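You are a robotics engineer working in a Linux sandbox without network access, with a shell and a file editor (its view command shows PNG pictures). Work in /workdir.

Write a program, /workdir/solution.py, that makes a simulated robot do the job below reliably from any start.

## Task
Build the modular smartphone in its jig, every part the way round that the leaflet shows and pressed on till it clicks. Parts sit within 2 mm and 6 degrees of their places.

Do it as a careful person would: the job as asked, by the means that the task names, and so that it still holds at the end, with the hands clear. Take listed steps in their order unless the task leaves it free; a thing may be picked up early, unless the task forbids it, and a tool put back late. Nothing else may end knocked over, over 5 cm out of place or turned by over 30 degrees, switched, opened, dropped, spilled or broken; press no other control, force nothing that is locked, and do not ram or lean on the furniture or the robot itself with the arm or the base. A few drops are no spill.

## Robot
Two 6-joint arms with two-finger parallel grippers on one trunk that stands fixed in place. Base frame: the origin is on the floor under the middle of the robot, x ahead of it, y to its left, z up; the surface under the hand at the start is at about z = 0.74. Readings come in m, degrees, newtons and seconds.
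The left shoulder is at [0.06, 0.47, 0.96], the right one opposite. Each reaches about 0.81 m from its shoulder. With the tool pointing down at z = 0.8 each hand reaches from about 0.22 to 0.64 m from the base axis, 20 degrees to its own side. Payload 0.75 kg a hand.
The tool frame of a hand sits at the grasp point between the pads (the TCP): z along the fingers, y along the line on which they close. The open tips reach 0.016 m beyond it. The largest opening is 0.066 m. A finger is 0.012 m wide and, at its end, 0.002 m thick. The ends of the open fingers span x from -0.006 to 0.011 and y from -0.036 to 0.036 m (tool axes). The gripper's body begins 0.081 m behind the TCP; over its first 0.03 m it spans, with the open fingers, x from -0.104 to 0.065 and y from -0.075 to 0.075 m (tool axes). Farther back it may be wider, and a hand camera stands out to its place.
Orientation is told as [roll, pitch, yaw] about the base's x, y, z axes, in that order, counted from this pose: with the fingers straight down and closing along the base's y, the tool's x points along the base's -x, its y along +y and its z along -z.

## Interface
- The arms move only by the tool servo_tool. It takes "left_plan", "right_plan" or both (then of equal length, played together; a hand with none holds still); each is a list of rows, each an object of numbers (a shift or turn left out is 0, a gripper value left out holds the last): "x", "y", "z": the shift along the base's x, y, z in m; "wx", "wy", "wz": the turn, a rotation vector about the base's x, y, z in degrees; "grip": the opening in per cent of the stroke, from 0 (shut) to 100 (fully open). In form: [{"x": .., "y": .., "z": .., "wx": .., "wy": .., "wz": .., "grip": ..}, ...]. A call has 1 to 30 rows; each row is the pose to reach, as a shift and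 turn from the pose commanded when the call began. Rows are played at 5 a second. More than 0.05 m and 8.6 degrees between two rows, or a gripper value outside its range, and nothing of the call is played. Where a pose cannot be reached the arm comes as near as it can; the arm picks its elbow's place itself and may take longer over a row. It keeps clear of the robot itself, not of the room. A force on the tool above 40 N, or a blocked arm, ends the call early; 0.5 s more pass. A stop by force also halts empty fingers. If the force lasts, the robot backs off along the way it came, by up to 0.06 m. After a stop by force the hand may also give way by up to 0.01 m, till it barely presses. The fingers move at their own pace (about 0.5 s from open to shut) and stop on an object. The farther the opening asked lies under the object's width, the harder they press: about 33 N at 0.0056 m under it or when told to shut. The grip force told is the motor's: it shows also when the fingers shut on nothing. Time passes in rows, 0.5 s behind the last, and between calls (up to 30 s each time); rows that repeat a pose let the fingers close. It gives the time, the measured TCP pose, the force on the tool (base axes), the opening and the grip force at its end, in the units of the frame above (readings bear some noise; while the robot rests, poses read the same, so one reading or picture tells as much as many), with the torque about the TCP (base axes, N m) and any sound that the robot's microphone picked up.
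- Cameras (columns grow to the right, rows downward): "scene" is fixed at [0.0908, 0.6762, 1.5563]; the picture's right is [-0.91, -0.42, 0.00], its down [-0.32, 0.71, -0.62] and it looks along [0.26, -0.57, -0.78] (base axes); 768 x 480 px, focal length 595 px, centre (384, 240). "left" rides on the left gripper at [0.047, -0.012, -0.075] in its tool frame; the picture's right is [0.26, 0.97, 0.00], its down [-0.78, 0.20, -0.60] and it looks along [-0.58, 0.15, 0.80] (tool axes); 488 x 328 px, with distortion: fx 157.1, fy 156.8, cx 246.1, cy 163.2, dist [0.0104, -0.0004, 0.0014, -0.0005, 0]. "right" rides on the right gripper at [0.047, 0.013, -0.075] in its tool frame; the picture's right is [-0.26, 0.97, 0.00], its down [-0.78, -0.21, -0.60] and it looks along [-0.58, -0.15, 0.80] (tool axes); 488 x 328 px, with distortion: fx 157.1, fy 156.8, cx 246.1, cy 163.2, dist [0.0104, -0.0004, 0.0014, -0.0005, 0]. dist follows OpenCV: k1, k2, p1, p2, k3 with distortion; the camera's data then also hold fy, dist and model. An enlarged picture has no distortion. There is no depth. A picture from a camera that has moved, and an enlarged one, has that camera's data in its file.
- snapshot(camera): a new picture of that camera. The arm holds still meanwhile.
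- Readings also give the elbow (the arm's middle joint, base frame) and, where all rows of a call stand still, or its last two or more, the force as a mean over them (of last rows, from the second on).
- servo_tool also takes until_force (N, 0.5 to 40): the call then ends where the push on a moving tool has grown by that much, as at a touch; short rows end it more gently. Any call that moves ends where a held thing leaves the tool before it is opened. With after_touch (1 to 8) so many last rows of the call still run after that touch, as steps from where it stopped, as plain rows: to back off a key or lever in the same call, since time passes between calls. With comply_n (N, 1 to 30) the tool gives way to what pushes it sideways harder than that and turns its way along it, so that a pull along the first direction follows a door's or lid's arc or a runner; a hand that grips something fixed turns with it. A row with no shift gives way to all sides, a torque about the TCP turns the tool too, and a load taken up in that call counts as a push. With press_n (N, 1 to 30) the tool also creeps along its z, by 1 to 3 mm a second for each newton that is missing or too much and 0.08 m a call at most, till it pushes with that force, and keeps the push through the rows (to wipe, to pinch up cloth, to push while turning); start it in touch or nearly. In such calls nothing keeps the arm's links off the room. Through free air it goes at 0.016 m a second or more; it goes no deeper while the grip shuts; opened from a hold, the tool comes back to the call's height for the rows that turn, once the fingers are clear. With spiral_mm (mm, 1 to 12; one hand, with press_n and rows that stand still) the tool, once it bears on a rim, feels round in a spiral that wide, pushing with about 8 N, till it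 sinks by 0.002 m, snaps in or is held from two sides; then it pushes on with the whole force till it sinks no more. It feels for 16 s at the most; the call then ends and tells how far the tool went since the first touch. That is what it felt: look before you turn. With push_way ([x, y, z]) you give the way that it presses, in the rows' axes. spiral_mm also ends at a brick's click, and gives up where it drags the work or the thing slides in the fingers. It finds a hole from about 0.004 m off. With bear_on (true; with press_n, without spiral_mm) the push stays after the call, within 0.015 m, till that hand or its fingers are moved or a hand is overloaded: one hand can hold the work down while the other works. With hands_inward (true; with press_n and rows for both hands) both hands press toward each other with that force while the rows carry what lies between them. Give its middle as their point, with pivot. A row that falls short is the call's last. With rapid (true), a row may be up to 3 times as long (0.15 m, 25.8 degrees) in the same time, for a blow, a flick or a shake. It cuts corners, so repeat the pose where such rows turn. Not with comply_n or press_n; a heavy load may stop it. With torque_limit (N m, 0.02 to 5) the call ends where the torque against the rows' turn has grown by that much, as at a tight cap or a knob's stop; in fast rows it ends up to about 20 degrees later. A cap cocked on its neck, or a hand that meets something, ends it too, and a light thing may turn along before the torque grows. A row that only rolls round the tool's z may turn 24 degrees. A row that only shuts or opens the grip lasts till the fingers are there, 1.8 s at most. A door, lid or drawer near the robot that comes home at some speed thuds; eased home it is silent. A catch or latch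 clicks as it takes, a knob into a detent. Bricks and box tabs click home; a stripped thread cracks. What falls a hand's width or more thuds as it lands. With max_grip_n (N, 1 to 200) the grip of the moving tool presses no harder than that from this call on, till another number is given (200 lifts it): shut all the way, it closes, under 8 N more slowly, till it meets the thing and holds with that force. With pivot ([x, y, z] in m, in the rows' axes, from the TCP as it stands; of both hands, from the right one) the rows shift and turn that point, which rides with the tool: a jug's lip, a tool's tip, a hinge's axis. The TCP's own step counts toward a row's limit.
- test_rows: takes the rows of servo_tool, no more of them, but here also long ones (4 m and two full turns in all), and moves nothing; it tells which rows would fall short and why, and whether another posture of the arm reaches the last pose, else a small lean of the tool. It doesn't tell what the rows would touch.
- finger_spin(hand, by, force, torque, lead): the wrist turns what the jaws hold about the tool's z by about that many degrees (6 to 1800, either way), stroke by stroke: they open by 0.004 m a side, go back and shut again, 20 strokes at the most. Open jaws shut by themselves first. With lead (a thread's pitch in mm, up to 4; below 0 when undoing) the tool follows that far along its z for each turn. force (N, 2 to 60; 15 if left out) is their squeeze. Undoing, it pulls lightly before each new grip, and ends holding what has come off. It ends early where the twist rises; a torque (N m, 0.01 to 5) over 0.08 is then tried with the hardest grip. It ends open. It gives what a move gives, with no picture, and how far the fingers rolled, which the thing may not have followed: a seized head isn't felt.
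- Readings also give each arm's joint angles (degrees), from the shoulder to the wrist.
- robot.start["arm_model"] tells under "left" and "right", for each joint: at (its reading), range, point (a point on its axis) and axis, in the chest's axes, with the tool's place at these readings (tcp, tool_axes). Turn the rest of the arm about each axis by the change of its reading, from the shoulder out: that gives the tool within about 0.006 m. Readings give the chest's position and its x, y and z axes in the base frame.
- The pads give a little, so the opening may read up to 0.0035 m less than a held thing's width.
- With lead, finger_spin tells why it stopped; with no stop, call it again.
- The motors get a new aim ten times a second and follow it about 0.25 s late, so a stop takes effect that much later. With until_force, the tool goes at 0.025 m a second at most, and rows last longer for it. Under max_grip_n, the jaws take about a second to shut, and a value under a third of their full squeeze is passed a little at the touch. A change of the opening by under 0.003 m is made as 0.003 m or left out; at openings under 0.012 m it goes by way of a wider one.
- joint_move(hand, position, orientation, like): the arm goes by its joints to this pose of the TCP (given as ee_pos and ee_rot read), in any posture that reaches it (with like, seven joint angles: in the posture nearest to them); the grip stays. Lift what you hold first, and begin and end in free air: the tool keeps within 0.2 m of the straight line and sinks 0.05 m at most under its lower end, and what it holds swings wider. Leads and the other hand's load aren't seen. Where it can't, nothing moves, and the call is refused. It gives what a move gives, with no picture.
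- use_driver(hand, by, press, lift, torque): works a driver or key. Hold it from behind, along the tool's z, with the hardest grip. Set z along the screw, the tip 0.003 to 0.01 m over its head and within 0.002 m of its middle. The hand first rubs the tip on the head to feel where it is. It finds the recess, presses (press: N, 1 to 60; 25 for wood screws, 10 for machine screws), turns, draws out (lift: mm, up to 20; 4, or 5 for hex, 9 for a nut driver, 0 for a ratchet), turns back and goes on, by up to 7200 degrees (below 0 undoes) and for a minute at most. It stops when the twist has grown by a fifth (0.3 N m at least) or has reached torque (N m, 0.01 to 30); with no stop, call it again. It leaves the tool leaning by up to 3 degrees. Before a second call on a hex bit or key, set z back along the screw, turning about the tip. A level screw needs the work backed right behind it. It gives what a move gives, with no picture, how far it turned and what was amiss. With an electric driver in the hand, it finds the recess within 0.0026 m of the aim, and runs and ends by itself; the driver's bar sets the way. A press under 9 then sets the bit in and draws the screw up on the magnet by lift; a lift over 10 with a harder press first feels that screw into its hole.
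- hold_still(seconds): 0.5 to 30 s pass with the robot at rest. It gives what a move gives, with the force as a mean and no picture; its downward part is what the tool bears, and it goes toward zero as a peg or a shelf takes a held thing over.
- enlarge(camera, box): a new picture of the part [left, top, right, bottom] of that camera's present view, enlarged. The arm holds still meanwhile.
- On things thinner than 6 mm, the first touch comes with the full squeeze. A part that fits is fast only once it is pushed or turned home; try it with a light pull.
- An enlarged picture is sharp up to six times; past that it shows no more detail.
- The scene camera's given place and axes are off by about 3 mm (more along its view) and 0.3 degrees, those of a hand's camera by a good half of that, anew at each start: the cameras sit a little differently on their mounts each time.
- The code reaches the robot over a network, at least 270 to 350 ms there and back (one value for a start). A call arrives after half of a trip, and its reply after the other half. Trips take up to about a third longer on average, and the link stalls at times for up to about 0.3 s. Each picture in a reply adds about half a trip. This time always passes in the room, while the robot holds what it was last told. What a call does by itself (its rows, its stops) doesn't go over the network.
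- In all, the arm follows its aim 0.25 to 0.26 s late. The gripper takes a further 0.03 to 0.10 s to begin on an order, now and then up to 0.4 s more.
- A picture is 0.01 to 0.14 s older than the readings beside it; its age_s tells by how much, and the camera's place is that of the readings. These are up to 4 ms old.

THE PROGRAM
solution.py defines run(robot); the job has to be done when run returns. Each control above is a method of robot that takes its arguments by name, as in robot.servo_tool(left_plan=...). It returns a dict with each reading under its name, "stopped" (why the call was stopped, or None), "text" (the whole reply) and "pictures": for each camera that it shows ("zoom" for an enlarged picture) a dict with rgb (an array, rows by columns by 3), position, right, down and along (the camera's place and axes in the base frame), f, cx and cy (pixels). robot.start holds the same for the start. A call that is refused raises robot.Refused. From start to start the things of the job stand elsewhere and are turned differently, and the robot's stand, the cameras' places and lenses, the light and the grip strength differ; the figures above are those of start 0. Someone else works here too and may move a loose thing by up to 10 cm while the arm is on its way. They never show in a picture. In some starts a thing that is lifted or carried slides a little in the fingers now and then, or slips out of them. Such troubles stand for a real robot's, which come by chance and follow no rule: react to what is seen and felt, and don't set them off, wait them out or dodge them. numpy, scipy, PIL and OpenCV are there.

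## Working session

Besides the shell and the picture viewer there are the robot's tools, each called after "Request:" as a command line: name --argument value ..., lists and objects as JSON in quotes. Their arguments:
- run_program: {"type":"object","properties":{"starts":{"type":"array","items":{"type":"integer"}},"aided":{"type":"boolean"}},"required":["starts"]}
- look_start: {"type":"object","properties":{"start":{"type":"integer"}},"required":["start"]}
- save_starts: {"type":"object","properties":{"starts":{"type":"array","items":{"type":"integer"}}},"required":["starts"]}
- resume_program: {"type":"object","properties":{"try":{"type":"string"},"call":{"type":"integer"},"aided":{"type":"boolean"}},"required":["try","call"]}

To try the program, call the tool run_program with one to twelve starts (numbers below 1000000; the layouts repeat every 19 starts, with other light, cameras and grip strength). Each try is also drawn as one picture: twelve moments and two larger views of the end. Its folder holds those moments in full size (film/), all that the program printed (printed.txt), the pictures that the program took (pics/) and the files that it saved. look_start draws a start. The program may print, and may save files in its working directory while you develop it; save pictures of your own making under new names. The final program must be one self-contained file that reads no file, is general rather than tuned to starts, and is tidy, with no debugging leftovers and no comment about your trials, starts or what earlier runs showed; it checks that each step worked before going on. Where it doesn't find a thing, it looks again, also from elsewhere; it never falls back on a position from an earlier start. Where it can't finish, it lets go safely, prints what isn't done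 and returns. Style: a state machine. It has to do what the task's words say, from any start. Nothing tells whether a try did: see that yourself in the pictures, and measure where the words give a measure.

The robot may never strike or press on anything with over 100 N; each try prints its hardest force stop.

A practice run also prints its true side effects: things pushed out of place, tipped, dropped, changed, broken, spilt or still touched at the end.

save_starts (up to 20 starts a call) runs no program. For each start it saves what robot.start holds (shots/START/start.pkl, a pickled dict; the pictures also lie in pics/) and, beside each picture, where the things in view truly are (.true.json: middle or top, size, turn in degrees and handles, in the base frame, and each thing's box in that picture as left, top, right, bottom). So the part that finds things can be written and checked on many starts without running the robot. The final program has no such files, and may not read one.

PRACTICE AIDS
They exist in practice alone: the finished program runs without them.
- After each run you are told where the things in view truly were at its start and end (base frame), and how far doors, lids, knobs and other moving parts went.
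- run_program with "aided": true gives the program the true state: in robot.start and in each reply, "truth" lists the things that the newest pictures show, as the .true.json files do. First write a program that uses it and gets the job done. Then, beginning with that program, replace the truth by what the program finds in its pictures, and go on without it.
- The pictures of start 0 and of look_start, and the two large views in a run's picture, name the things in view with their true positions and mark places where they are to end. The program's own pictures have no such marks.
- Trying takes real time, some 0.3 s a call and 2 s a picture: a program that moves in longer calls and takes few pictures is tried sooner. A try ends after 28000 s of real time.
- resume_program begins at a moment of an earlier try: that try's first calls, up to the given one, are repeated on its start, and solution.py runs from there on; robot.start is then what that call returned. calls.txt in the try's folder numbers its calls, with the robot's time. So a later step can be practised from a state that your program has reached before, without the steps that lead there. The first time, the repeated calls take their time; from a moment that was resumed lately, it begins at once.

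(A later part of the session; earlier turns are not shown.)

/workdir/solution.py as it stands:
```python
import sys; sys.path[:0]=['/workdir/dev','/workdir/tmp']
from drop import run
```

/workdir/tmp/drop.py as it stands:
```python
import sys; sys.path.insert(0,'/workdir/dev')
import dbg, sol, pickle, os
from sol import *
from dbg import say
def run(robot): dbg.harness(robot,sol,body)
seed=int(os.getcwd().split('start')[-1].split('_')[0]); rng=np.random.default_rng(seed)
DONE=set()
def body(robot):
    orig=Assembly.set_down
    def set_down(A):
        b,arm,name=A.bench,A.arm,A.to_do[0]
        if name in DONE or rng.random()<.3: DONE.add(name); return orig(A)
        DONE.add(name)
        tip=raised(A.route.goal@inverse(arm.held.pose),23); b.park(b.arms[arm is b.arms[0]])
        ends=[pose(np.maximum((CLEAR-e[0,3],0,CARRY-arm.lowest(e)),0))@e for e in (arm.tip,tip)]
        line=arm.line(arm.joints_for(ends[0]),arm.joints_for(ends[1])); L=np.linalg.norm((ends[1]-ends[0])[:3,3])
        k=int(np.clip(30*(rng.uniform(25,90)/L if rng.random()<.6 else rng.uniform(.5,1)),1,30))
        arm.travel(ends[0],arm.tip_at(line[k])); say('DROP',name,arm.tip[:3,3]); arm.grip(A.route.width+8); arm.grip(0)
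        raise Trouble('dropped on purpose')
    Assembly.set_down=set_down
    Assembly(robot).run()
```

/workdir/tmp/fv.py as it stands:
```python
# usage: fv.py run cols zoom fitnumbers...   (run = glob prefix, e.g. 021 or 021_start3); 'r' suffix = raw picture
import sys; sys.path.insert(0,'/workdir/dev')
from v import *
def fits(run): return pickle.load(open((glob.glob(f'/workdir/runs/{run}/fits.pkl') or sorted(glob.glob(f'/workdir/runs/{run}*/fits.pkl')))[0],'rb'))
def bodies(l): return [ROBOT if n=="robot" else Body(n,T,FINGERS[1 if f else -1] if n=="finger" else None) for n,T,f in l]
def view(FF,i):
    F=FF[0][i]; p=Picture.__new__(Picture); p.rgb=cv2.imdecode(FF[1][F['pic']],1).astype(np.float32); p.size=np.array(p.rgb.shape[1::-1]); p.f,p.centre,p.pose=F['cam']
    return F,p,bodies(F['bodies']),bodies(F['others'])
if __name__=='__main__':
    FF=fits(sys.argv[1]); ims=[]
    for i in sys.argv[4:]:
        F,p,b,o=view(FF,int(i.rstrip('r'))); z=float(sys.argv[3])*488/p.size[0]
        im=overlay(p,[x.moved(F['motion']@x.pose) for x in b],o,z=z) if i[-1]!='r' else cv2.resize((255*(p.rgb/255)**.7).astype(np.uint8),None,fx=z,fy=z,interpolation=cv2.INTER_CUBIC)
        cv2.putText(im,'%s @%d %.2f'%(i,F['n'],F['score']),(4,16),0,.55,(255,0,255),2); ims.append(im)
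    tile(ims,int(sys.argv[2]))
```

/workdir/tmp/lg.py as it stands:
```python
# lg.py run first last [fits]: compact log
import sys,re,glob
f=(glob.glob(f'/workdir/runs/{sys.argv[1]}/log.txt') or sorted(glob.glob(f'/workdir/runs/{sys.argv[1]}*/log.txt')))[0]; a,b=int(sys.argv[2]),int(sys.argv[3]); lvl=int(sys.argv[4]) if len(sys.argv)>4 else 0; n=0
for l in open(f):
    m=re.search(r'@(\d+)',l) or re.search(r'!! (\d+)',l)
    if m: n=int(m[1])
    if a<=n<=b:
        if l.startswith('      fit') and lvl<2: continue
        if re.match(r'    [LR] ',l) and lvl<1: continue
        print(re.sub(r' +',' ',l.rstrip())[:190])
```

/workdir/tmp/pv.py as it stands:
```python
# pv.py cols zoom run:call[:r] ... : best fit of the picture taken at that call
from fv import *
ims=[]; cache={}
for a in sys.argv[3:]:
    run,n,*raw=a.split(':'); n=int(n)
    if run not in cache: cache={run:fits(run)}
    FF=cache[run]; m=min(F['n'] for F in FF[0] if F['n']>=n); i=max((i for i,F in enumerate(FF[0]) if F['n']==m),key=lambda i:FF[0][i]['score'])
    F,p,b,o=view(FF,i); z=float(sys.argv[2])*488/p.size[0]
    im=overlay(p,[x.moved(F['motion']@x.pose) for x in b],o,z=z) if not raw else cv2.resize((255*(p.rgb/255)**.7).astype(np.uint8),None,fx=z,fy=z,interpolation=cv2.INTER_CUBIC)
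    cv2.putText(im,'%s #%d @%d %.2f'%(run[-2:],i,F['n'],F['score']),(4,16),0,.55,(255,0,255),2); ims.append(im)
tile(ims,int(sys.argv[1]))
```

Request:
run_program --starts '[4,44,45,53,55,22,6,13]' --aided true

```text
start 4: the program ran to its end; ended at 2221 s after 1018 calls; force stops 0; side effects: none; picture: runs/036_start4/film.png
truly, at the start (base frame, m): slim black battery middle [0.578, 0.306, 0.743], turned -172.0 degrees; green logic board middle [0.484, 0.423, 0.754], turned -72.0 degrees; blue socket board middle [0.357, 0.377, 0.755], turned -72.0 degrees; large silver camera middle [0.451, 0.0, 0.755], turned -92.0 degrees; gold camera middle [0.404, 0.46, 0.755], turned -72.0 degrees; small red camera middle [0.449, -0.06, 0.755], turned -92.0 degrees; grey earpiece middle [0.418, 0.401, 0.754], turned -72.0 degrees; black speaker box middle [0.527, -0.118, 0.755], turned -92.0 degrees; white card reader middle [0.386, 0.517, 0.754], turned -72.0 degrees; purple headphone module middle [0.452, -0.12, 0.755], turned -92.0 degrees; copper vibration module middle [0.471, 0.481, 0.754], turned -72.0 degrees; chip shield middle [0.452, 0.538, 0.754], turned -72.0 degrees; amber flex strip middle [0.386, -0.058, 0.755], turned -92.0 degrees; orange back shell middle [0.327, 0.182, 0.751], turned -112.0 degrees; black lens bezel middle [0.327, 0.472, 0.754], turned -72.0 degrees; module board middle [0.464, -0.061, 0.746], turned -92.0 degrees
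truly, at the end (base frame, m): slim black battery middle [0.473, 0.19, 0.761], turned -90.0 degrees; blue socket board middle [0.473, 0.127, 0.761], turned -90.0 degrees; gold camera middle [0.495, 0.232, 0.761], turned -90.0 degrees; white card reader middle [0.493, 0.148, 0.76], turned -90.0 degrees; purple headphone module middle [0.497, 0.128, 0.761], turned -90.0 degrees; amber flex strip middle [0.477, 0.181, 0.764], turned -90.0 degrees; orange back shell middle [0.473, 0.19, 0.769], turned -90.0 degrees; black lens bezel middle [0.495, 0.242, 0.771], turned -90.0 degrees; smartphone frame middle [0.473, 0.19, 0.757], turned -90.0 degrees; module board middle [0.464, -0.061, 0.746], turned -92.0 degrees
battery: dropped on purpose
battery: stopped in row 10 (left hand): the held thing left the tool; the commanded pose is now the measured one
battery: clicked into its seat
logic board: clicked into its seat
silver camera: dropped on purpose
silver camera: clicked into its seat
gold camera: clicked into its seat
earpiece: dropped on purpose
earpiece: clicked into its seat
red camera: dropped on purpose
red camera: the hand doesn't come to its place
red camera: clicked into its seat
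chip shield: dropped on purpose
chip shield: clicked into its seat
vibration module: dropped on purpose
vibration module: clicked into its seat
headphone module: dropped on purpose
headphone module: the hand doesn't come to its place
headphone module: the hand doesn't come to its place
headphone module: clicked into its seat
socket board: clicked into its seat
card reader: dropped on purpose
card reader: stopped in row 6 (left hand): the held thing left the tool; the commanded pose is now the measured one
card reader: clicked into its seat
speaker: dropped on purpose
speaker: clicked into its seat
flex strip: the right board isn't seen
flex strip: dropped on purpose
flex strip: clicked into its seat
back shell: dropped on purpose
looking for the back shell: the jig isn't seen
back shell: clicked into its seat
lens bezel: dropped on purpose
lens bezel: clicked into its seat
The phone is built.

start 44: the program ran to its end; ended at 3116 s after 1350 calls; force stops 0; side effects: none; picture: runs/036_start44/film.png
truly, at the start (base frame, m): slim black battery middle [0.505, -0.199, 0.752], turned 11.0 degrees; green logic board middle [0.399, 0.233, 0.754], turned -100.0 degrees; blue socket board middle [0.265, 0.252, 0.755], turned -100.0 degrees; large silver camera middle [0.39, -0.145, 0.755], turned -95.0 degrees; gold camera middle [0.345, 0.303, 0.755], turned -100.0 degrees; small red camera middle [0.385, -0.205, 0.755], turned -95.0 degrees; grey earpiece middle [0.33, 0.245, 0.754], turned -100.0 degrees; black speaker box middle [0.46, -0.266, 0.755], turned -95.0 degrees; white card reader middle [0.355, 0.363, 0.754], turned -100.0 degrees; purple headphone module middle [0.385, -0.265, 0.755], turned -95.0 degrees; copper vibration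 module middle [0.414, 0.291, 0.754], turned -100.0 degrees; chip shield middle [0.424, 0.351, 0.754], turned -100.0 degrees; amber flex strip middle [0.323, -0.2, 0.755], turned -95.0 degrees; orange back shell middle [0.321, 0.024, 0.751], turned -82.0 degrees; black lens bezel middle [0.282, 0.35, 0.754], turned -100.0 degrees; smartphone frame middle [0.423, 0.04, 0.757], turned -90.0 degrees
truly, at the end (base frame, m): slim black battery middle [0.423, 0.04, 0.761], turned -90.0 degrees; green logic board middle [0.413, 0.085, 0.76], turned -90.0 degrees; blue socket board middle [0.423, -0.023, 0.761], turned -91.0 degrees; large silver camera middle [0.445, 0.102, 0.762], turned -91.0 degrees; gold camera middle [0.445, 0.082, 0.761], turned -90.0 degrees; small red camera middle [0.4, 0.106, 0.761], turned -90.0 degrees; grey earpiece middle [0.422, 0.106, 0.761], turned -90.0 degrees; black speaker box middle [0.406, -0.002, 0.761], turned -91.0 degrees; white card reader middle [0.444, -0.002, 0.76], turned -90.0 degrees; purple headphone module middle [0.447, -0.023, 0.761], turned -90.0 degrees; copper vibration module middle [0.399, -0.023, 0.76], turned -90.0 degrees; chip shield middle [0.406, 0.085, 0.763], turned -90.0 degrees; amber flex strip middle [0.427, 0.03, 0.764], turned -90.0 degrees; orange back shell middle [0.423, 0.04, 0.769], turned -90.0 degrees; black lens bezel middle [0.445, 0.092, 0.771], turned -91.0 degrees; smartphone frame middle [0.423, 0.04, 0.757], turned -90.0 degrees
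battery: stopped in row 16 (left hand): the held thing left the tool; the commanded pose is now the measured one
battery: clicked into its seat
logic board: clicked into its seat
silver camera: dropped on purpose
silver camera: clicked into its seat
gold camera: dropped on purpose
gold camera: clicked into its seat
earpiece: dropped on purpose
earpiece: stopped in row 16 (left hand): the held thing left the tool; the commanded pose is now the measured one
earpiece: the fingers didn't close on the part
earpiece: clicked into its seat
red camera: dropped on purpose
red camera: clicked into its seat
chip shield: dropped on purpose
chip shield: clicked into its seat
vibration module: dropped on purpose
vibration module: clicked into its seat
headphone module: clicked into its seat
socket board: dropped on purpose
socket board: clicked into its seat
card reader: clicked into its seat
speaker: dropped on purpose
speaker: clicked into its seat
flex strip: dropped on purpose
flex strip: clicked into its seat
back shell: clicked into its seat
lens bezel: dropped on purpose
lens bezel: clicked into its seat
The phone is built.

start 45: the program ran to its end; ended at 426 s after 156 calls; force stops 0; side effects: none; picture: runs/036_start45/film.png
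truly, at the start (base frame, m): slim black battery middle [0.541, -0.216, 0.753], turned 72.0 degrees; green logic board middle [0.445, 0.206, 0.754], turned -87.0 degrees; blue socket board middle [0.311, 0.195, 0.755], turned -87.0 degrees; large silver camera middle [0.448, -0.141, 0.755], turned -113.0 degrees; gold camera middle [0.377, 0.263, 0.755], turned -87.0 degrees; small red camera middle [0.424, -0.197, 0.755], turned -113.0 degrees; grey earpiece middle [0.375, 0.203, 0.754], turned -87.0 degrees; black speaker box middle [0.477, -0.278, 0.755], turned -113.0 degrees; white card reader middle [0.374, 0.323, 0.754], turned -87.0 degrees; purple headphone module middle [0.406, -0.254, 0.755], turned -113.0 degrees; copper vibration module middle [0.447, 0.267, 0.754], turned -87.0 degrees; chip shield middle [0.444, 0.327, 0.754], turned -87.0 degrees; amber flex strip middle [0.366, -0.172, 0.755], turned -113.0 degrees; orange back shell middle [0.36, 0.062, 0.751], turned -94.0 degrees; black lens bezel middle [0.306, 0.294, 0.754], turned -87.0 degrees; module board middle [0.438, -0.202, 0.746], turned -113.0 degrees
truly, at the end (base frame, m): slim black battery middle [0.473, 0.04, 0.761], turned -90.0 degrees; green logic board middle [0.296, 0.121, 0.742], turned -171.0 degrees; blue socket board middle [0.311, 0.195, 0.755], turned -87.0 degrees; large silver camera middle [0.448, -0.141, 0.755], turned -113.0 degrees; gold camera middle [0.377, 0.263, 0.755], turned -87.0 degrees; small red camera middle [0.424, -0.197, 0.755], turned -113.0 degrees; grey earpiece middle [0.375, 0.203, 0.754], turned -87.0 degrees; black speaker box middle [0.477, -0.278, 0.755], turned -113.0 degrees; white card reader middle [0.374, 0.323, 0.754], turned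 -87.0 degrees; purple headphone module middle [0.406, -0.254, 0.755], turned -113.0 degrees; copper vibration module middle [0.447, 0.267, 0.754], turned -87.0 degrees; chip shield middle [0.444, 0.327, 0.754], turned -87.0 degrees; amber flex strip middle [0.366, -0.172, 0.755], turned -113.0 degrees; orange back shell middle [0.36, 0.062, 0.751], turned -94.0 degrees; black lens bezel middle [0.306, 0.294, 0.754], turned -87.0 degrees; smartphone frame middle [0.473, 0.04, 0.757], turned -90.0 degrees
battery: dropped on purpose
battery: clicked into its seat
logic board: dropped on purpose
logic board: the arm falls short
logic board: out of reach
logic board: out of reach
logic board: out of reach
logic board: out of reach
logic board: out of reach
logic board: out of reach
logic board: out of reach
logic board: the arm falls short
Not done: logic board, silver camera, gold camera, earpiece, red camera, chip shield, vibration module, headphone module, socket board, card reader, speaker, flex strip, back shell, lens bezel

start 53: the program ran to its end; ended at 2838 s after 1047 calls; force stops 0; side effects: none; picture: runs/036_start53/film.png
truly, at the start (base frame, m): slim black battery middle [0.409, -0.234, 0.745], turned 116.0 degrees; green logic board middle [0.382, 0.306, 0.754], turned -88.0 degrees; blue socket board middle [0.247, 0.296, 0.755], turned -88.0 degrees; large silver camera middle [0.332, -0.049, 0.755], turned -83.0 degrees; gold camera middle [0.314, 0.363, 0.755], turned -88.0 degrees; small red camera middle [0.339, -0.109, 0.755], turned -83.0 degrees; grey earpiece middle [0.312, 0.303, 0.754], turned -88.0 degrees; black speaker box middle [0.425, -0.154, 0.755], turned -83.0 degrees; white card reader middle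 [0.312, 0.423, 0.754], turned -88.0 degrees; purple headphone module middle [0.351, -0.168, 0.755], turned -83.0 degrees; copper vibration module middle [0.384, 0.366, 0.754], turned -88.0 degrees; chip shield middle [0.382, 0.426, 0.754], turned -88.0 degrees; amber flex strip middle [0.276, -0.116, 0.755], turned -83.0 degrees; orange back shell middle [0.235, 0.11, 0.751], turned -110.0 degrees; black lens bezel middle [0.243, 0.395, 0.754], turned -88.0 degrees; smartphone frame middle [0.373, 0.14, 0.757], turned -90.0 degrees
truly, at the end (base frame, m): slim black battery middle [0.373, 0.14, 0.761], turned -90.0 degrees; green logic board middle [0.363, 0.185, 0.76], turned -90.0 degrees; blue socket board middle [0.247, 0.296, 0.755], turned -88.0 degrees; large silver camera middle [0.395, 0.202, 0.762], turned -92.0 degrees; gold camera middle [0.395, 0.182, 0.761], turned -1.0 degrees; small red camera middle [0.339, -0.109, 0.755], turned -84.0 degrees; grey earpiece middle [0.372, -0.02, 0.747], turned 98.0 degrees; black speaker box middle [0.425, -0.154, 0.755], turned -83.0 degrees; white card reader middle [0.312, 0.423, 0.754], turned -88.0 degrees; purple headphone module middle [0.351, -0.168, 0.755], turned -83.0 degrees; copper vibration module middle [0.384, 0.366, 0.754], turned -88.0 degrees; chip shield middle [0.382, 0.426, 0.754], turned -88.0 degrees; amber flex strip middle [0.277, -0.116, 0.755], turned -83.0 degrees; orange back shell middle [0.235, 0.11, 0.751], turned -110.0 degrees; black lens bezel middle [0.243, 0.395, 0.754], turned -88.0 degrees; smartphone frame middle [0.373, 0.14, 0.757], turned -90.0 degrees
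battery: clicked into its seat
logic board: dropped on purpose
logic board: clicked into its seat
silver camera: clicked into its seat
gold camera: dropped on purpose
gold camera: clicked into its seat
earpiece: dropped on purpose
earpiece: the fingers didn't close on the part
earpiece: the hand doesn't come to its place
earpiece: the hand doesn't come to its place
Not done: earpiece, red camera, chip shield, vibration module, headphone module, socket board, card reader, speaker, flex strip, back shell, lens bezel

start 55: the program ran to its end; ended at 2345 s after 1085 calls; force stops 0; side effects: none; picture: runs/036_start55/film.png
truly, at the start (base frame, m): slim black battery middle [0.468, -0.166, 0.755], turned 68.0 degrees; green logic board middle [0.486, 0.294, 0.754], turned -79.0 degrees; blue socket board middle [0.355, 0.263, 0.755], turned -79.0 degrees; large silver camera middle [0.37, -0.125, 0.755], turned -93.0 degrees; gold camera middle [0.411, 0.34, 0.755], turned -79.0 degrees; small red camera middle [0.367, -0.185, 0.755], turned -93.0 degrees; grey earpiece middle [0.418, 0.28, 0.754], turned -79.0 degrees; black speaker box middle [0.444, -0.244, 0.755], turned -93.0 degrees; white card reader middle [0.4, 0.399, 0.754], turned -79.0 degrees; purple headphone module middle [0.369, -0.245, 0.755], turned -93.0 degrees; copper vibration module middle [0.48, 0.353, 0.754], turned -79.0 degrees; chip shield middle [0.468, 0.412, 0.754], turned -79.0 degrees; amber flex strip middle [0.304, -0.182, 0.755], turned -93.0 degrees; orange back shell middle [0.266, 0.056, 0.751], turned 106.0 degrees; black lens bezel middle [0.336, 0.361, 0.754], turned -79.0 degrees; module board middle [0.382, -0.186, 0.746], turned -93.0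 degrees
truly, at the end (base frame, m): slim black battery middle [0.423, 0.09, 0.761], turned -90.0 degrees; blue socket board middle [0.423, 0.027, 0.761], turned -90.0 degrees; large silver camera middle [0.445, 0.152, 0.762], turned -91.0 degrees; small red camera middle [0.4, 0.156, 0.761], turned 1.0 degrees; black speaker box middle [0.406, 0.048, 0.761], turned -91.0 degrees; white card reader middle [0.444, 0.048, 0.76], turned -91.0 degrees; purple headphone module middle [0.447, 0.027, 0.761], turned -92.0 degrees; chip shield middle [0.406, 0.135, 0.763], turned -91.0 degrees; amber flex strip middle [0.427, 0.08, 0.764], turned -90.0 degrees; orange back shell middle [0.423, 0.09, 0.769], turned -90.0 degrees; black lens bezel middle [0.445, 0.142, 0.771], turned -90.0 degrees; smartphone frame middle [0.423, 0.09, 0.757], turned -90.0 degrees; module board middle [0.382, -0.186, 0.746], turned -93.0 degrees; module board middle [0.411, 0.34, 0.746], turned -79.0 degrees
battery: dropped on purpose
battery: clicked into its seat
logic board: clicked into its seat
silver camera: dropped on purpose
silver camera: clicked into its seat
gold camera: dropped on purpose
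gold camera: clicked into its seat
earpiece: dropped on purpose
earpiece: clicked into its seat
red camera: dropped on purpose
red camera: clicked into its seat
chip shield: dropped on purpose
chip shield: clicked into its seat
vibration module: dropped on purpose
vibration module: the hand doesn't come to its place
vibration module: clicked into its seat
headphone module: clicked into its seat
socket board: clicked into its seat
card reader: dropped on purpose
card reader: clicked into its seat
speaker: clicked into its seat
flex strip: dropped on purpose
flex strip: clicked into its seat
back shell: dropped on purpose
back shell: clicked into its seat
lens bezel: dropped on purpose
lens bezel: clicked into its seat
The phone is built.

start 22: the program ran to its end; ended at 7639 s after 2600 calls; force stops 0; side effects: none; picture: runs/036_start22/film.png
truly, at the start (base frame, m): slim black battery middle [0.3, -0.275, 0.743], turned -71.0 degrees; green logic board middle [0.445, 0.375, 0.754], turned -75.0 degrees; blue socket board middle [0.316, 0.336, 0.755], turned -75.0 degrees; large silver camera middle [0.319, -0.009, 0.755], turned -86.0 degrees; gold camera middle [0.366, 0.416, 0.755], turned -75.0 degrees; small red camera middle [0.323, -0.069, 0.755], turned -86.0 degrees; grey earpiece middle [0.377, 0.357, 0.754], turned -75.0 degrees; black speaker box middle [0.407, -0.118, 0.755], turned -86.0 degrees; white card reader middle [0.351, 0.474, 0.754], turned -75.0 degrees; purple headphone module middle [0.333, -0.129, 0.755], turned -86.0 degrees; copper vibration module middle [0.434, 0.434, 0.754], turned -75.0 degrees; chip shield middle [0.419, 0.492, 0.754], turned -75.0 degrees; amber flex strip middle [0.261, -0.074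, 0.755], turned -86.0 degrees; orange back shell middle [0.3, 0.146, 0.751], turned -73.0 degrees; black lens bezel middle [0.29, 0.432, 0.754], turned -75.0 degrees; module board middle [0.338, -0.068, 0.746], turned -86.0 degrees
truly, at the end (base frame, m): slim black battery middle [0.423, 0.14, 0.761], turned -90.0 degrees; green logic board middle [0.413, 0.185, 0.76], turned -89.0 degrees; blue socket board middle [0.316, 0.336, 0.755], turned -75.0 degrees; large silver camera middle [0.445, 0.202, 0.762], turned -180.0 degrees; gold camera middle [0.445, 0.182, 0.761], turned -89.0 degrees; small red camera middle [0.323, -0.069, 0.755], turned -86.0 degrees; grey earpiece middle [0.377, 0.357, 0.754], turned -75.0 degrees; black speaker box middle [0.407, -0.118, 0.755], turned -86.0 degrees; white card reader middle [0.351, 0.474, 0.754], turned -75.0 degrees; purple headphone module middle [0.333, -0.129, 0.755], turned -86.0 degrees; copper vibration module middle [0.434, 0.434, 0.754], turned -75.0 degrees; chip shield middle [0.419, 0.492, 0.754], turned -75.0 degrees; amber flex strip middle [0.261, -0.074, 0.755], turned -86.0 degrees; orange back shell middle [0.3, 0.146, 0.751], turned -73.0 degrees; black lens bezel middle [0.29, 0.432, 0.754], turned -75.0 degrees; module board middle [0.366, 0.416, 0.746], turned -75.0 degrees
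battery: dropped on purpose
battery: stopped in row 8 (right hand): the held thing left the tool; the commanded pose is now the measured one
battery: clicked into its seat
logic board: dropped on purpose
logic board: clicked into its seat
silver camera: dropped on purpose
silver camera: the hand doesn't come to its place
silver camera: the fingers didn't close on the part
silver camera: the fingers didn't close on the part
silver camera: the fingers didn't close on the part
silver camera: the fingers didn't close on the part
silver camera: the fingers didn't close on the part
silver camera: clicked into its seat
gold camera: dropped on purpose
gold camera: clicked into its seat
call cap reached

start 6: the program ran to its end; ended at 7547 s after 2353 calls; force stops 0; side effects: none; picture: runs/036_start6/film.png
truly, at the start (base frame, m): slim black battery middle [0.505, -0.199, 0.752], turned 11.0 degrees; green logic board middle [0.399, 0.233, 0.754], turned -100.0 degrees; blue socket board middle [0.265, 0.252, 0.755], turned -100.0 degrees; large silver camera middle [0.39, -0.145, 0.755], turned -95.0 degrees; gold camera middle [0.345, 0.303, 0.755], turned -100.0 degrees; small red camera middle [0.385, -0.205, 0.755], turned -95.0 degrees; grey earpiece middle [0.33, 0.245, 0.754], turned -100.0 degrees; black speaker box middle [0.46, -0.266, 0.755], turned -95.0 degrees; white card reader middle [0.355, 0.363, 0.754], turned -100.0 degrees; purple headphone module middle [0.385, -0.265, 0.755], turned -95.0 degrees; copper vibration module middle [0.414, 0.291, 0.754], turned -100.0 degrees; chip shield middle [0.424, 0.351, 0.754], turned -100.0 degrees; amber flex strip middle [0.323, -0.2, 0.755], turned -95.0 degrees; orange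 back shell middle [0.321, 0.024, 0.751], turned -82.0 degrees; black lens bezel middle [0.282, 0.35, 0.754], turned -100.0 degrees; module board middle [0.4, -0.206, 0.746], turned -95.0 degrees
truly, at the end (base frame, m): slim black battery middle [0.423, 0.04, 0.761], turned -90.0 degrees; green logic board middle [0.413, 0.085, 0.76], turned -90.0 degrees; blue socket board middle [0.423, -0.023, 0.761], turned -90.0 degrees; large silver camera middle [0.445, 0.102, 0.762], turned -90.0 degrees; gold camera middle [0.445, 0.082, 0.761], turned -90.0 degrees; small red camera middle [0.4, 0.106, 0.761], turned -90.0 degrees; grey earpiece middle [0.422, 0.107, 0.761], turned -90.0 degrees; black speaker box middle [0.418, -0.064, 0.749], turned 90.0 degrees; white card reader middle [0.443, -0.002, 0.76], turned -90.0 degrees; purple headphone module middle [0.447, -0.022, 0.761], turned -90.0 degrees; copper vibration module middle [0.399, -0.023, 0.76], turned -92.0 degrees; chip shield middle [0.406, 0.085, 0.763], turned -90.0 degrees; amber flex strip middle [0.323, -0.2, 0.755], turned -95.0 degrees; orange back shell middle [0.321, 0.024, 0.751], turned -82.0 degrees; black lens bezel middle [0.282, 0.35, 0.754], turned -100.0 degrees; smartphone frame middle [0.423, 0.04, 0.757], turned -90.0 degrees
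battery: dropped on purpose
battery: clicked into its seat
logic board: dropped on purpose
logic board: clicked into its seat
silver camera: dropped on purpose
silver camera: clicked into its seat
gold camera: clicked into its seat
earpiece: clicked into its seat
red camera: dropped on purpose
red camera: clicked into its seat
chip shield: dropped on purpose
chip shield: clicked into its seat
vibration module: clicked into its seat
headphone module: dropped on purpose
headphone module: the part doesn't come down in its place
headphone module: clicked into its seat
socket board: clicked into its seat
card reader: clicked into its seat
speaker: dropped on purpose
speaker: the fingers didn't close on the part
speaker: the hand doesn't come to its place
speaker: the fingers didn't close on the part
speaker: the fingers didn't close on the part
speaker: the fingers didn't close on the part
speaker: the fingers didn't close on the part
speaker: the part isn't found
speaker: the part isn't found
Not done: speaker, flex strip, back shell, lens bezel

start 13: the program ran to its end; ended at 2144 s after 963 calls; force stops 0; side effects: none; picture: runs/036_start13/film.png
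truly, at the start (base frame, m): slim black battery middle [0.277, -0.368, 0.743], turned 93.0 degrees; green logic board middle [0.475, 0.271, 0.754], turned -83.0 degrees; blue socket board middle [0.341, 0.251, 0.755], turned -83.0 degrees; large silver camera middle [0.357, -0.127, 0.755], turned -87.0 degrees; gold camera middle [0.403, 0.323, 0.755], turned -83.0 degrees; small red camera middle [0.359, -0.187, 0.755], turned -87.0 degrees; grey earpiece middle [0.405, 0.263, 0.754], turned -83.0 degrees; black speaker box middle [0.442, -0.238, 0.755], turned -87.0 degrees; white card reader middle [0.396, 0.382, 0.754], turned -83.0 degrees; purple headphone module middle [0.367, -0.247, 0.755], turned -87.0 degrees; copper vibration module middle [0.473, 0.331, 0.754], turned -83.0 degrees; chip shield middle [0.466, 0.391, 0.754], turned -83.0 degrees; amber flex strip middle [0.296, -0.19, 0.755], turned -87.0 degrees; orange back shell middle [0.267, 0.033, 0.751], turned -103.0 degrees; black lens bezel middle [0.329, 0.349, 0.754], turned -83.0 degrees; smartphone frame middle [0.423, 0.04, 0.757], turned -90.0 degrees
truly, at the end (base frame, m): green logic board middle [0.413, 0.085, 0.76], turned -89.0 degrees; blue socket board middle [0.423, -0.023, 0.761], turned -90.0 degrees; large silver camera middle [0.445, 0.102, 0.762], turned -90.0 degrees; gold camera middle [0.445, 0.082, 0.761], turned -90.0 degrees; small red camera middle [0.4, 0.106, 0.761], turned -91.0 degrees; grey earpiece middle [0.422, 0.106, 0.761], turned -90.0 degrees; black speaker box middle [0.406, -0.002, 0.761], turned -90.0 degrees; white card reader middle [0.443, -0.002, 0.76], turned -90.0 degrees; purple headphone module middle [0.447, -0.023, 0.761], turned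 -91.0 degrees; copper vibration module middle [0.399, -0.023, 0.76], turned -90.0 degrees; chip shield middle [0.406, 0.085, 0.763], turned -91.0 degrees; amber flex strip middle [0.427, 0.03, 0.764], turned -90.0 degrees; orange back shell middle [0.423, 0.04, 0.769], turned -90.0 degrees; black lens bezel middle [0.445, 0.092, 0.771], turned -90.0 degrees; module board middle [0.374, -0.186, 0.746], turned -87.0 degrees; smartphone frame middle [0.423, 0.04, 0.757], turned -90.0 degrees
battery: dropped on purpose
battery: clicked into its seat
logic board: clicked into its seat
silver camera: clicked into its seat
gold camera: dropped on purpose
gold camera: clicked into its seat
earpiece: dropped on purpose
earpiece: clicked into its seat
red camera: dropped on purpose
red camera: clicked into its seat
chip shield: dropped on purpose
chip shield: clicked into its seat
vibration module: clicked into its seat
headphone module: dropped on purpose
headphone module: clicked into its seat
socket board: dropped on purpose
socket board: clicked into its seat
card reader: dropped on purpose
card reader: clicked into its seat
speaker: dropped on purpose
speaker: clicked into its seat
flex strip: clicked into its seat
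back shell: dropped on purpose
back shell: clicked into its seat
lens bezel: dropped on purpose
lens bezel: clicked into its seat
The phone is built.
```

```bash
cd /workdir; cp tmp/solution_run035.py solution.py; sed -n 1,200p dev/p1_models.tpl | grep -n -i "camera\|bezel\|shield\|vibration\|earpiece" | cut -c1-220
```

```text
52:def camera_module(size, height, colour, lens, glass, top):
66:# phone away from its cameras, y across it toward the rear cameras.
75:    "silver camera": camera_module(15, <silh=5.26>, STEEL, <sill=12.64>, <silg=7.32>, <silt=6.03>),
76:    "gold camera": camera_module(12, <golh=4.85>, (185, 145, 45), <goll=10>, <golg=5.96>, <golt=5.75>),
77:    "earpiece": [block(0, 0, 8, 16, 0, <earh=4.24>, SLATE), block(0, 0, <earl=5.73>, <earw=12.68>, <earh>, <earh> + 0.1, (120, 126, 138))],
78:    "red camera": camera_module(9, <redh=4.26>, (160, 35, 30), <redl=7.5>, <redg=4.39>, <redt=5.39>),
79:    "chip shield": [block(0, 0, 17.5, 21.5, 0, <shih=3.66>, STEEL, shiny=True),
81:    "vibration module": [block(0, 0, 11, 11, 0, <vibh=4.01>, (170, 95, 45)), disc(0, 0, <vibd=7.3>, <vibh>, <vibh> + 0.1, STEEL)],
99:    "lens bezel": [block(0, 0, 40, 20, 0, <bezh=3.73>, BLACK, <bezr=1.02>),
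107:    "battery": (0, 0), "logic board": (<p1x=-45>, <p1y=-10>), "silver camera": (<p2x=-62>, <p2y=22>), "gold camera": (<p3x=-42>, <p3y=22>),
108:    "earpiece": (<p4x=-66.5>, <p4y=-1>), "red camera": (<p5x=-66>, <p5y=-23>), "vibration module": (<p6x=63>, <p6y=-24>),
127:        if name in ("silver camera", "gold camera", "earpiece", "red camera", "vibration module"):
136:    "left board": {"logic board": (60, 65), "socket board": (65, -70), "gold camera": (0, 0), "earpiece": (60, -5),
137:                   "card reader": (-60, 0), "vibration module": (0, 70), "chip shield": (-60, 70), "lens bezel": (-35, -70)},
138:    "right board": {"silver camera": (-60, -15), "red camera": (0, -15), "speaker": (55, 65),
```

```bash
cd /workdir; python tmp/lg.py 036_start45 100 156 1 | cut -c1-170 | head -60
```

```text
 L travel @100 (1) [ 0.77 -0.68 -0.83 -0.19 -0.3 -0.31] Fz -1.2 open 60.0 r 599
 in seat [ 0.24 -0.18 0.21 -0.16 -0.02 -0.46]
== plan ['battery'] @102 t=270
== press ['battery'] @102 t=270
 L travel @104 (2) [-2.44 -0.72 -0.69 0.26 0.29 -0.62] Fz -1.6 open 0.0 r 597
 L settle @106 (1) [-0.64 0.88 -1.49 0.11 0.45 0.2 ] Fz -0.8 open 0.0 r 597
 L land @108 (2) [ 1.22 -1.01 -0.27 -0.51 0.17 0.61] Fz 7.1 open 0.0 r 600
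 L land @110 (1) [ 0.68 -0.59 -0.12 -0.41 0.47 0.87] Fz 3.6 open 0.0 r 599
 !! 112 None ['heard: snap']
 L press @113 (3) [471.77 35.15 764.37] Fz 1.1 open 0.0 r 599
== plan ['battery'] @114 t=306
== advance ['battery'] @114 t=306
== plan ['logic board'] @114 t=306
 route left tilt 0 width 40.0 + 15 cost 0.3 seat from [444.45 206.15 752. ] yaw -87 tilt 0
== pick ['logic board'] @114 t=306
 L travel @116 (2) [-0.06 -0.07 2.3 0.43 0.56 0.26] Fz -0.2 open 55.1 r 466
 L settle @119 (1) [-0.24 -0.02 0.45 0.48 0.33 -0.09] Fz 0.2 open 55.1 r 466
 L settle @122 (2) [ 0.55 0.16 -0.09 0.06 -0.36 -0.25] Fz -0.3 open 55.1 r 466
 L grip @123 (1) [444.3 206.35 753.29] Fz -0.1 open 38.9 r 466
 L travel @126 (1) [ 2.52 0.3 1.3 -0.18 -0.16 0.3 ] Fz -0.2 open 38.9 r 520
DROP logic board [457.71 134.13 792.22]
 L grip @127 (1) [457.81 134.13 792.32] Fz -0.3 open 47.9 r 521
 L grip @128 (1) [457.94 134. 792.43] Fz -0.3 open 0.0 r 521
== recover ['logic board'] @128 t=338
== find ['logic board'] @129 t=340
 L travel @130 (1) [-0.43 -2.23 0.98 -0.15 -0.2 -0.39] Fz 0.0 open 65.7 r 522
== plan ['logic board'] @132 t=343
 route left tilt 33 width 40.0 + 15 cost 40.0 turn [307.81 125.05 751.82] lean 80 hand 52 from [462.53 162.75 748.05] yaw 73 tilt 163
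== pick ['logic board'] @132 t=343
 L travel @133 (1) [-1.41 1.31 -0.48 0.03 0.33 0.17] Fz -0.2 open 54.7 r 505
 L settle @136 (1) [ 1.23 1.46 0.5 -0.11 0.05 0.2 ] Fz -0.2 open 54.7 r 508
 L settle @139 (2) [-1.1 -0.05 0.06 -0.41 0.3 -0.09] Fz 0.6 open 54.7 r 507
 L grip @140 (1) [462.48 159.28 746.86] Fz 0.0 open 38.9 r 508
== turn ['logic board'] @142 t=375
 L travel @144 (2) [ 0.04 -0.53 -0.23 0.07 0.09 0.12] Fz -1.5 open 38.9 r 425
 !! 145 None ["left hand out of reach, approached as far as the arm can: row 6 (row 6: the arm would meet the robot's body; short by 0.004 m and 0.0 degrees)"]
 L settle @145 (1) [ 0.92 0.08 11.54 -0.17 -0.37 0.25] Fz 3.7 open 38.9 r 425
 TROUBLE the arm falls short
== recover ['logic board'] @145 t=386
== put_aside ['logic board'] @146 t=390
 TROUBLE out of reach
== recover ['logic board'] @146 t=390
== put_aside ['logic board'] @147 t=394
 TROUBLE out of reach
== recover ['logic board'] @147 t=394
== put_aside ['logic board'] @148 t=397
 TROUBLE out of reach
== recover ['logic board'] @148 t=397
== put_aside ['logic board'] @149 t=400
 TROUBLE out of reach
== recover ['logic board'] @149 t=400
== put_aside ['logic board'] @150 t=402
 TROUBLE out of reach
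== recover ['logic board'] @150 t=402
== put_aside ['logic board'] @151 t=405
 TROUBLE out of reach
== recover ['logic board'] @151 t=405
== put_aside ['logic board'] @152 t=408
 TROUBLE out of reach
== give_up ['logic board'] @152 t=408
```

```bash
cd /workdir; grep -n "DROP earp" runs/036_start53/log.txt; n=$(grep -B3 "DROP earp" runs/036_start53/log.txt | grep -o "@[0-9]*" | tail -1 | tr -d @); python tmp/lg.py 036_start53 $n 1050 | grep -v "^== \(plan\|recover\|pick\)" | cut -c1-170 | head -70; cat tmp/th.py
```

```text
693:DROP earpiece [352.16 246.68 791.48]
DROP earpiece [352.16 246.68 791.48]
== find ['earpiece'] @288 t=635
 route left tilt 36 width 16.0 + 15 cost 45.9 turn [415.66 -53. 759.1 ] lean 90 hand 54 from [356.98 289.22 748.68] yaw -110 tilt 180
== turn ['earpiece'] @309 t=684
== find ['earpiece'] @319 t=721
 route left tilt 44 width 16.0 + 15 cost 15.7 turn [447.99 -91.43 748.38] lean 5 hand 41 from [417.4 -53.97 756.17] yaw 172 tilt 90
== turn ['earpiece'] @336 t=776
== find ['earpiece'] @343 t=797
 route right tilt 36 width 16.0 + 15 cost 46.0 turn [415.66 -53. 759.1 ] lean 90 hand 54 from [448.23 -91.89 748.7 ] yaw 128 tilt 180
== turn ['earpiece'] @369 t=861
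== find ['earpiece'] @376 t=881
 route left tilt 44 width 16.0 + 15 cost 15.7 turn [447.99 -91.43 748.38] lean 5 hand 41 from [416.88 -52.66 756.12] yaw 164 tilt 90
== turn ['earpiece'] @391 t=926
== find ['earpiece'] @399 t=948
 route right tilt 36 width 16.0 + 15 cost 46.0 turn [415.66 -53. 759.1 ] lean 90 hand 54 from [445.18 -93.06 748.67] yaw 128 tilt 180
== turn ['earpiece'] @418 t=999
== find ['earpiece'] @425 t=1019
 route left tilt 44 width 16.0 + 15 cost 15.8 turn [ 423.99 -101.43 748.38] lean 5 hand 41 from [417.78 -52.21 755.96] yaw -25 tilt 90
== turn ['earpiece'] @441 t=1065
== find ['earpiece'] @448 t=1086
 route right tilt 40 width 16.0 + 15 cost 45.8 turn [415.66 -53. 758.88] lean 90 hand 50 from [ 422.8 -101.55 747.93] yaw 123 tilt 180
== turn ['earpiece'] @475 t=1153
== find ['earpiece'] @483 t=1176
 route right tilt 44 width 8.0 + 15 cost 15.0 turn [442.09 38.83 742.31] lean 15 hand 31 from [416.15 -51.81 759.96] yaw -109 tilt 90
 TROUBLE the fingers didn't close on the part
== find ['earpiece'] @494 t=1208
 route left tilt 40 width 16.0 + 15 cost 16.5 turn [418.02 -91.47 748.29] lean 10 hand 40 from [416.22 -52.68 756.09] yaw -24 tilt 90
== turn ['earpiece'] @510 t=1255
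== find ['earpiece'] @517 t=1276
 route right tilt 36 width 8.0 + 15 cost 44.5 turn [419.33 -54.58 760. ] lean 90 hand 54 from [417.96 -93.25 748.73] yaw -60 tilt 180
 route right tilt 38 width 8.0 + 6 cost 45.7 turn [419.33 -54.58 760. ] lean 90 hand 54 from [417.58 -93.29 749.64] yaw -60 tilt 168
 route right tilt 36 width 8.0 + 15 cost 44.5 turn [419.33 -54.58 760. ] lean 90 hand 54 from [416.27 -94.08 749.1 ] yaw -60 tilt 180
== turn ['earpiece'] @544 t=1357
== find ['earpiece'] @551 t=1380
 route right tilt 44 width 8.0 + 15 cost 14.8 turn [442.09 38.83 742.31] lean 15 hand 31 from [421.46 -48.08 760.07] yaw -110 tilt 90
== turn ['earpiece'] @573 t=1432
== find ['earpiece'] @579 t=1451
 route right tilt 40 width 8.0 + 9 cost 44.3 turn [425.33 -54.58 760. ] lean 90 hand 50 from [439.44 37.91 743.96] yaw 156 tilt 180
== turn ['earpiece'] @608 t=1534
== find ['earpiece'] @614 t=1553
 route right tilt 44 width 8.0 + 15 cost 14.9 turn [442.09 38.83 742.31] lean 15 hand 31 from [429.51 -51.31 760.06] yaw -111 tilt 90
== turn ['earpiece'] @626 t=1589
== find ['earpiece'] @632 t=1608
 route right tilt 40 width 8.0 + 15 cost 44.1 turn [425.33 -54.58 760. ] lean 90 hand 50 from [441.01 36.8 743.88] yaw 156 tilt 180
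== turn ['earpiece'] @661 t=1693
== find ['earpiece'] @668 t=1714
 route right tilt 44 width 8.0 + 15 cost 14.9 turn [442.09 38.83 742.31] lean 15 hand 31 from [426.53 -52.52 759.97] yaw 61 tilt 90
== turn ['earpiece'] @683 t=1758
== find ['earpiece'] @689 t=1777
 route right tilt 40 width 8.0 + 15 cost 44.1 turn [425.33 -54.58 760. ] lean 90 hand 50 from [439.51 36.12 743.91] yaw -23 tilt 180
 TROUBLE the hand doesn't come to its place
== survey ['earpiece'] @703 t=1830
 route left tilt 0 width 16.0 + 15 cost 47.0 rest [375.98 -11.39 748.58] lean 180 hand 0 from [438.89 37.25 742.76] yaw -23 tilt 180
== set_down ['earpiece'] @748 t=1987
== release ['earpiece'] @760 t=2008
== inspect ['earpiece'] @762 t=2014
 in seat [ 222.75 2.07 -10.4 10.67 -177.86 -0.02]
 route left tilt 40 width 8.0 + 9 cost 45.5 turn [425.33 -54.56 760. ] lean 90 hand 50 from [376.34 -11.11 747.6 ] yaw 97 tilt 178
== turn ['earpiece'] @788 t=2075
== find ['earpiece'] @795 t=2095
 route right tilt 44 width 8.0 + 15 cost 14.8 turn [442.09 38.86 742.31] lean 15 hand 31 from [424.39 -55.45 760.12] yaw 68 tilt 90
== turn ['earpiece'] @816 t=2155
== find ['earpiece'] @822 t=2174
 route right tilt 40 width 8.0 + 9 cost 44.5 turn [431.33 -54.56 760. ] lean 90 hand 50 from [439.19 38.11 744.05] yaw -24 tilt 180
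== turn ['earpiece'] @851 t=2258
== find ['earpiece'] @857 t=2276
 route right tilt 44 width 8.0 + 15 cost 14.8 turn [442.09 38.86 742.31] lean 15 hand 31 from [435.12 -50.72 760.14] yaw -110 tilt 90
== turn ['earpiece'] @870 t=2316
== find ['earpiece'] @877 t=2337
 route right tilt 40 width 8.0 + 15 cost 44.1 turn [431.33 -54.56 760. ] lean 90 hand 50 from [439.14 35.55 743.93] yaw 156 tilt 180
# th.py run name first last: raw truth changes
import sys,pickle,glob
st,log=pickle.load(open(sorted(glob.glob(f'/workdir/runs/{sys.argv[1]}*/log.pkl'))[0],'rb')); last=None
for n,name,k,r in log:
    if len(sys.argv)>3 and not int(sys.argv[3])<=n<=int(sys.argv[4]): continue
    for t in r.get('truth') or []:
        if sys.argv[2] in t['name']:
            v=(t['centre'],t['yaw'],t.get('tilt'),t['foot_top_z'])
            if v!=last: print(n,'t %.1f'%r.get('time',0),*v)
            last=v
```

```bash
cd /workdir; python tmp/th.py 036_start53 earpiece 285 580 | awk '{k=$0; sub(/^[0-9]+ t [0-9.]+ /,"",k); print}' | awk 'NR%3==1' | head -40; cd tmp; python pv.py 4 0.8 036_start53:290:r 036_start53:291:r 036_start53:321:r 036_start53:322:r 036_start53:345:r 036_start53:346:r 036_start53:378:r 036_start53:401:r 036_start53:581:r 036_start53:582:r 036_start53:616:r 036_start53:617:r
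```

```text
285 t 629.5 [0.349, 0.241, 0.792] -90.0 1 [0.79, 0.795]
308 t 684.5 [0.354, 0.283, 0.768] 70.0 179 [0.766, 0.771]
312 t 705.9 [0.407, -0.021, 0.787] -65.0 98 [0.782, 0.792]
315 t 712.8 [0.41, -0.058, 0.762] -11.0 92 [0.758, 0.766]
318 t 718.6 [0.411, -0.061, 0.756] 9.0 90 [0.752, 0.76]
336 t 0.0 [0.411, -0.063, 0.769] -64.0 90 [0.765, 0.773]
339 t 788.4 [0.441, -0.1, 0.754] 127.0 172 [0.75, 0.757]
342 t 794.2 [0.444, -0.099, 0.747] 128.0 180 [0.745, 0.75]
370 t 868.3 [0.41, -0.062, 0.789] -1.0 92 [0.785, 0.793]
373 t 875.6 [0.411, -0.058, 0.76] -30.0 92 [0.756, 0.764]
376 t 881.2 [0.411, -0.059, 0.756] 9.0 90 [0.752, 0.76]
391 t 0.0 [0.409, -0.059, 0.769] -35.0 91 [0.765, 0.773]
394 t 938.0 [0.44, -0.099, 0.753] 126.0 173 [0.75, 0.756]
397 t 944.1 [0.443, -0.1, 0.752] 126.0 173 [0.749, 0.755]
414 t 991.7 [0.441, -0.101, 0.747] 128.0 180 [0.745, 0.75]
417 t 998.7 [0.441, -0.1, 0.768] 128.0 179 [0.765, 0.77]
421 t 1010.5 [0.411, -0.059, 0.765] -53.0 91 [0.761, 0.769]
424 t 1016.3 [0.411, -0.059, 0.756] 45.0 90 [0.752, 0.76]
439 t 1062.5 [0.413, -0.058, 0.757] 159.0 90 [0.753, 0.761]
442 t 1072.9 [0.419, -0.11, 0.792] 126.0 173 [0.789, 0.795]
445 t 1080.8 [0.418, -0.11, 0.75] 126.0 174 [0.747, 0.753]
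473 t 1149.0 [0.42, -0.108, 0.748] 122.0 179 [0.746, 0.751]
477 t 1161.8 [0.41, -0.06, 0.785] -30.0 93 [0.781, 0.789]
480 t 1170.0 [0.411, -0.059, 0.758] -14.0 93 [0.754, 0.762]
506 t 1248.1 [0.411, -0.059, 0.756] 53.0 90 [0.752, 0.76]
509 t 1255.2 [0.411, -0.059, 0.768] -12.0 90 [0.764, 0.772]
512 t 1264.5 [0.413, -0.099, 0.773] 127.0 168 [0.77, 0.776]
515 t 1271.7 [0.414, -0.101, 0.751] 126.0 169 [0.748, 0.754]
542 t 1353.7 [0.412, -0.099, 0.749] 120.0 172 [0.746, 0.752]
546 t 1368.8 [0.411, -0.064, 0.78] -115.0 95 [0.772, 0.789]
549 t 1375.9 [0.416, -0.056, 0.762] -112.0 95 [0.754, 0.771]
572 t 1432.4 [0.417, -0.055, 0.774] -111.0 90 [0.766, 0.782]
576 t 1445.3 [0.437, 0.032, 0.745] 157.0 165 [0.74, 0.749]
```

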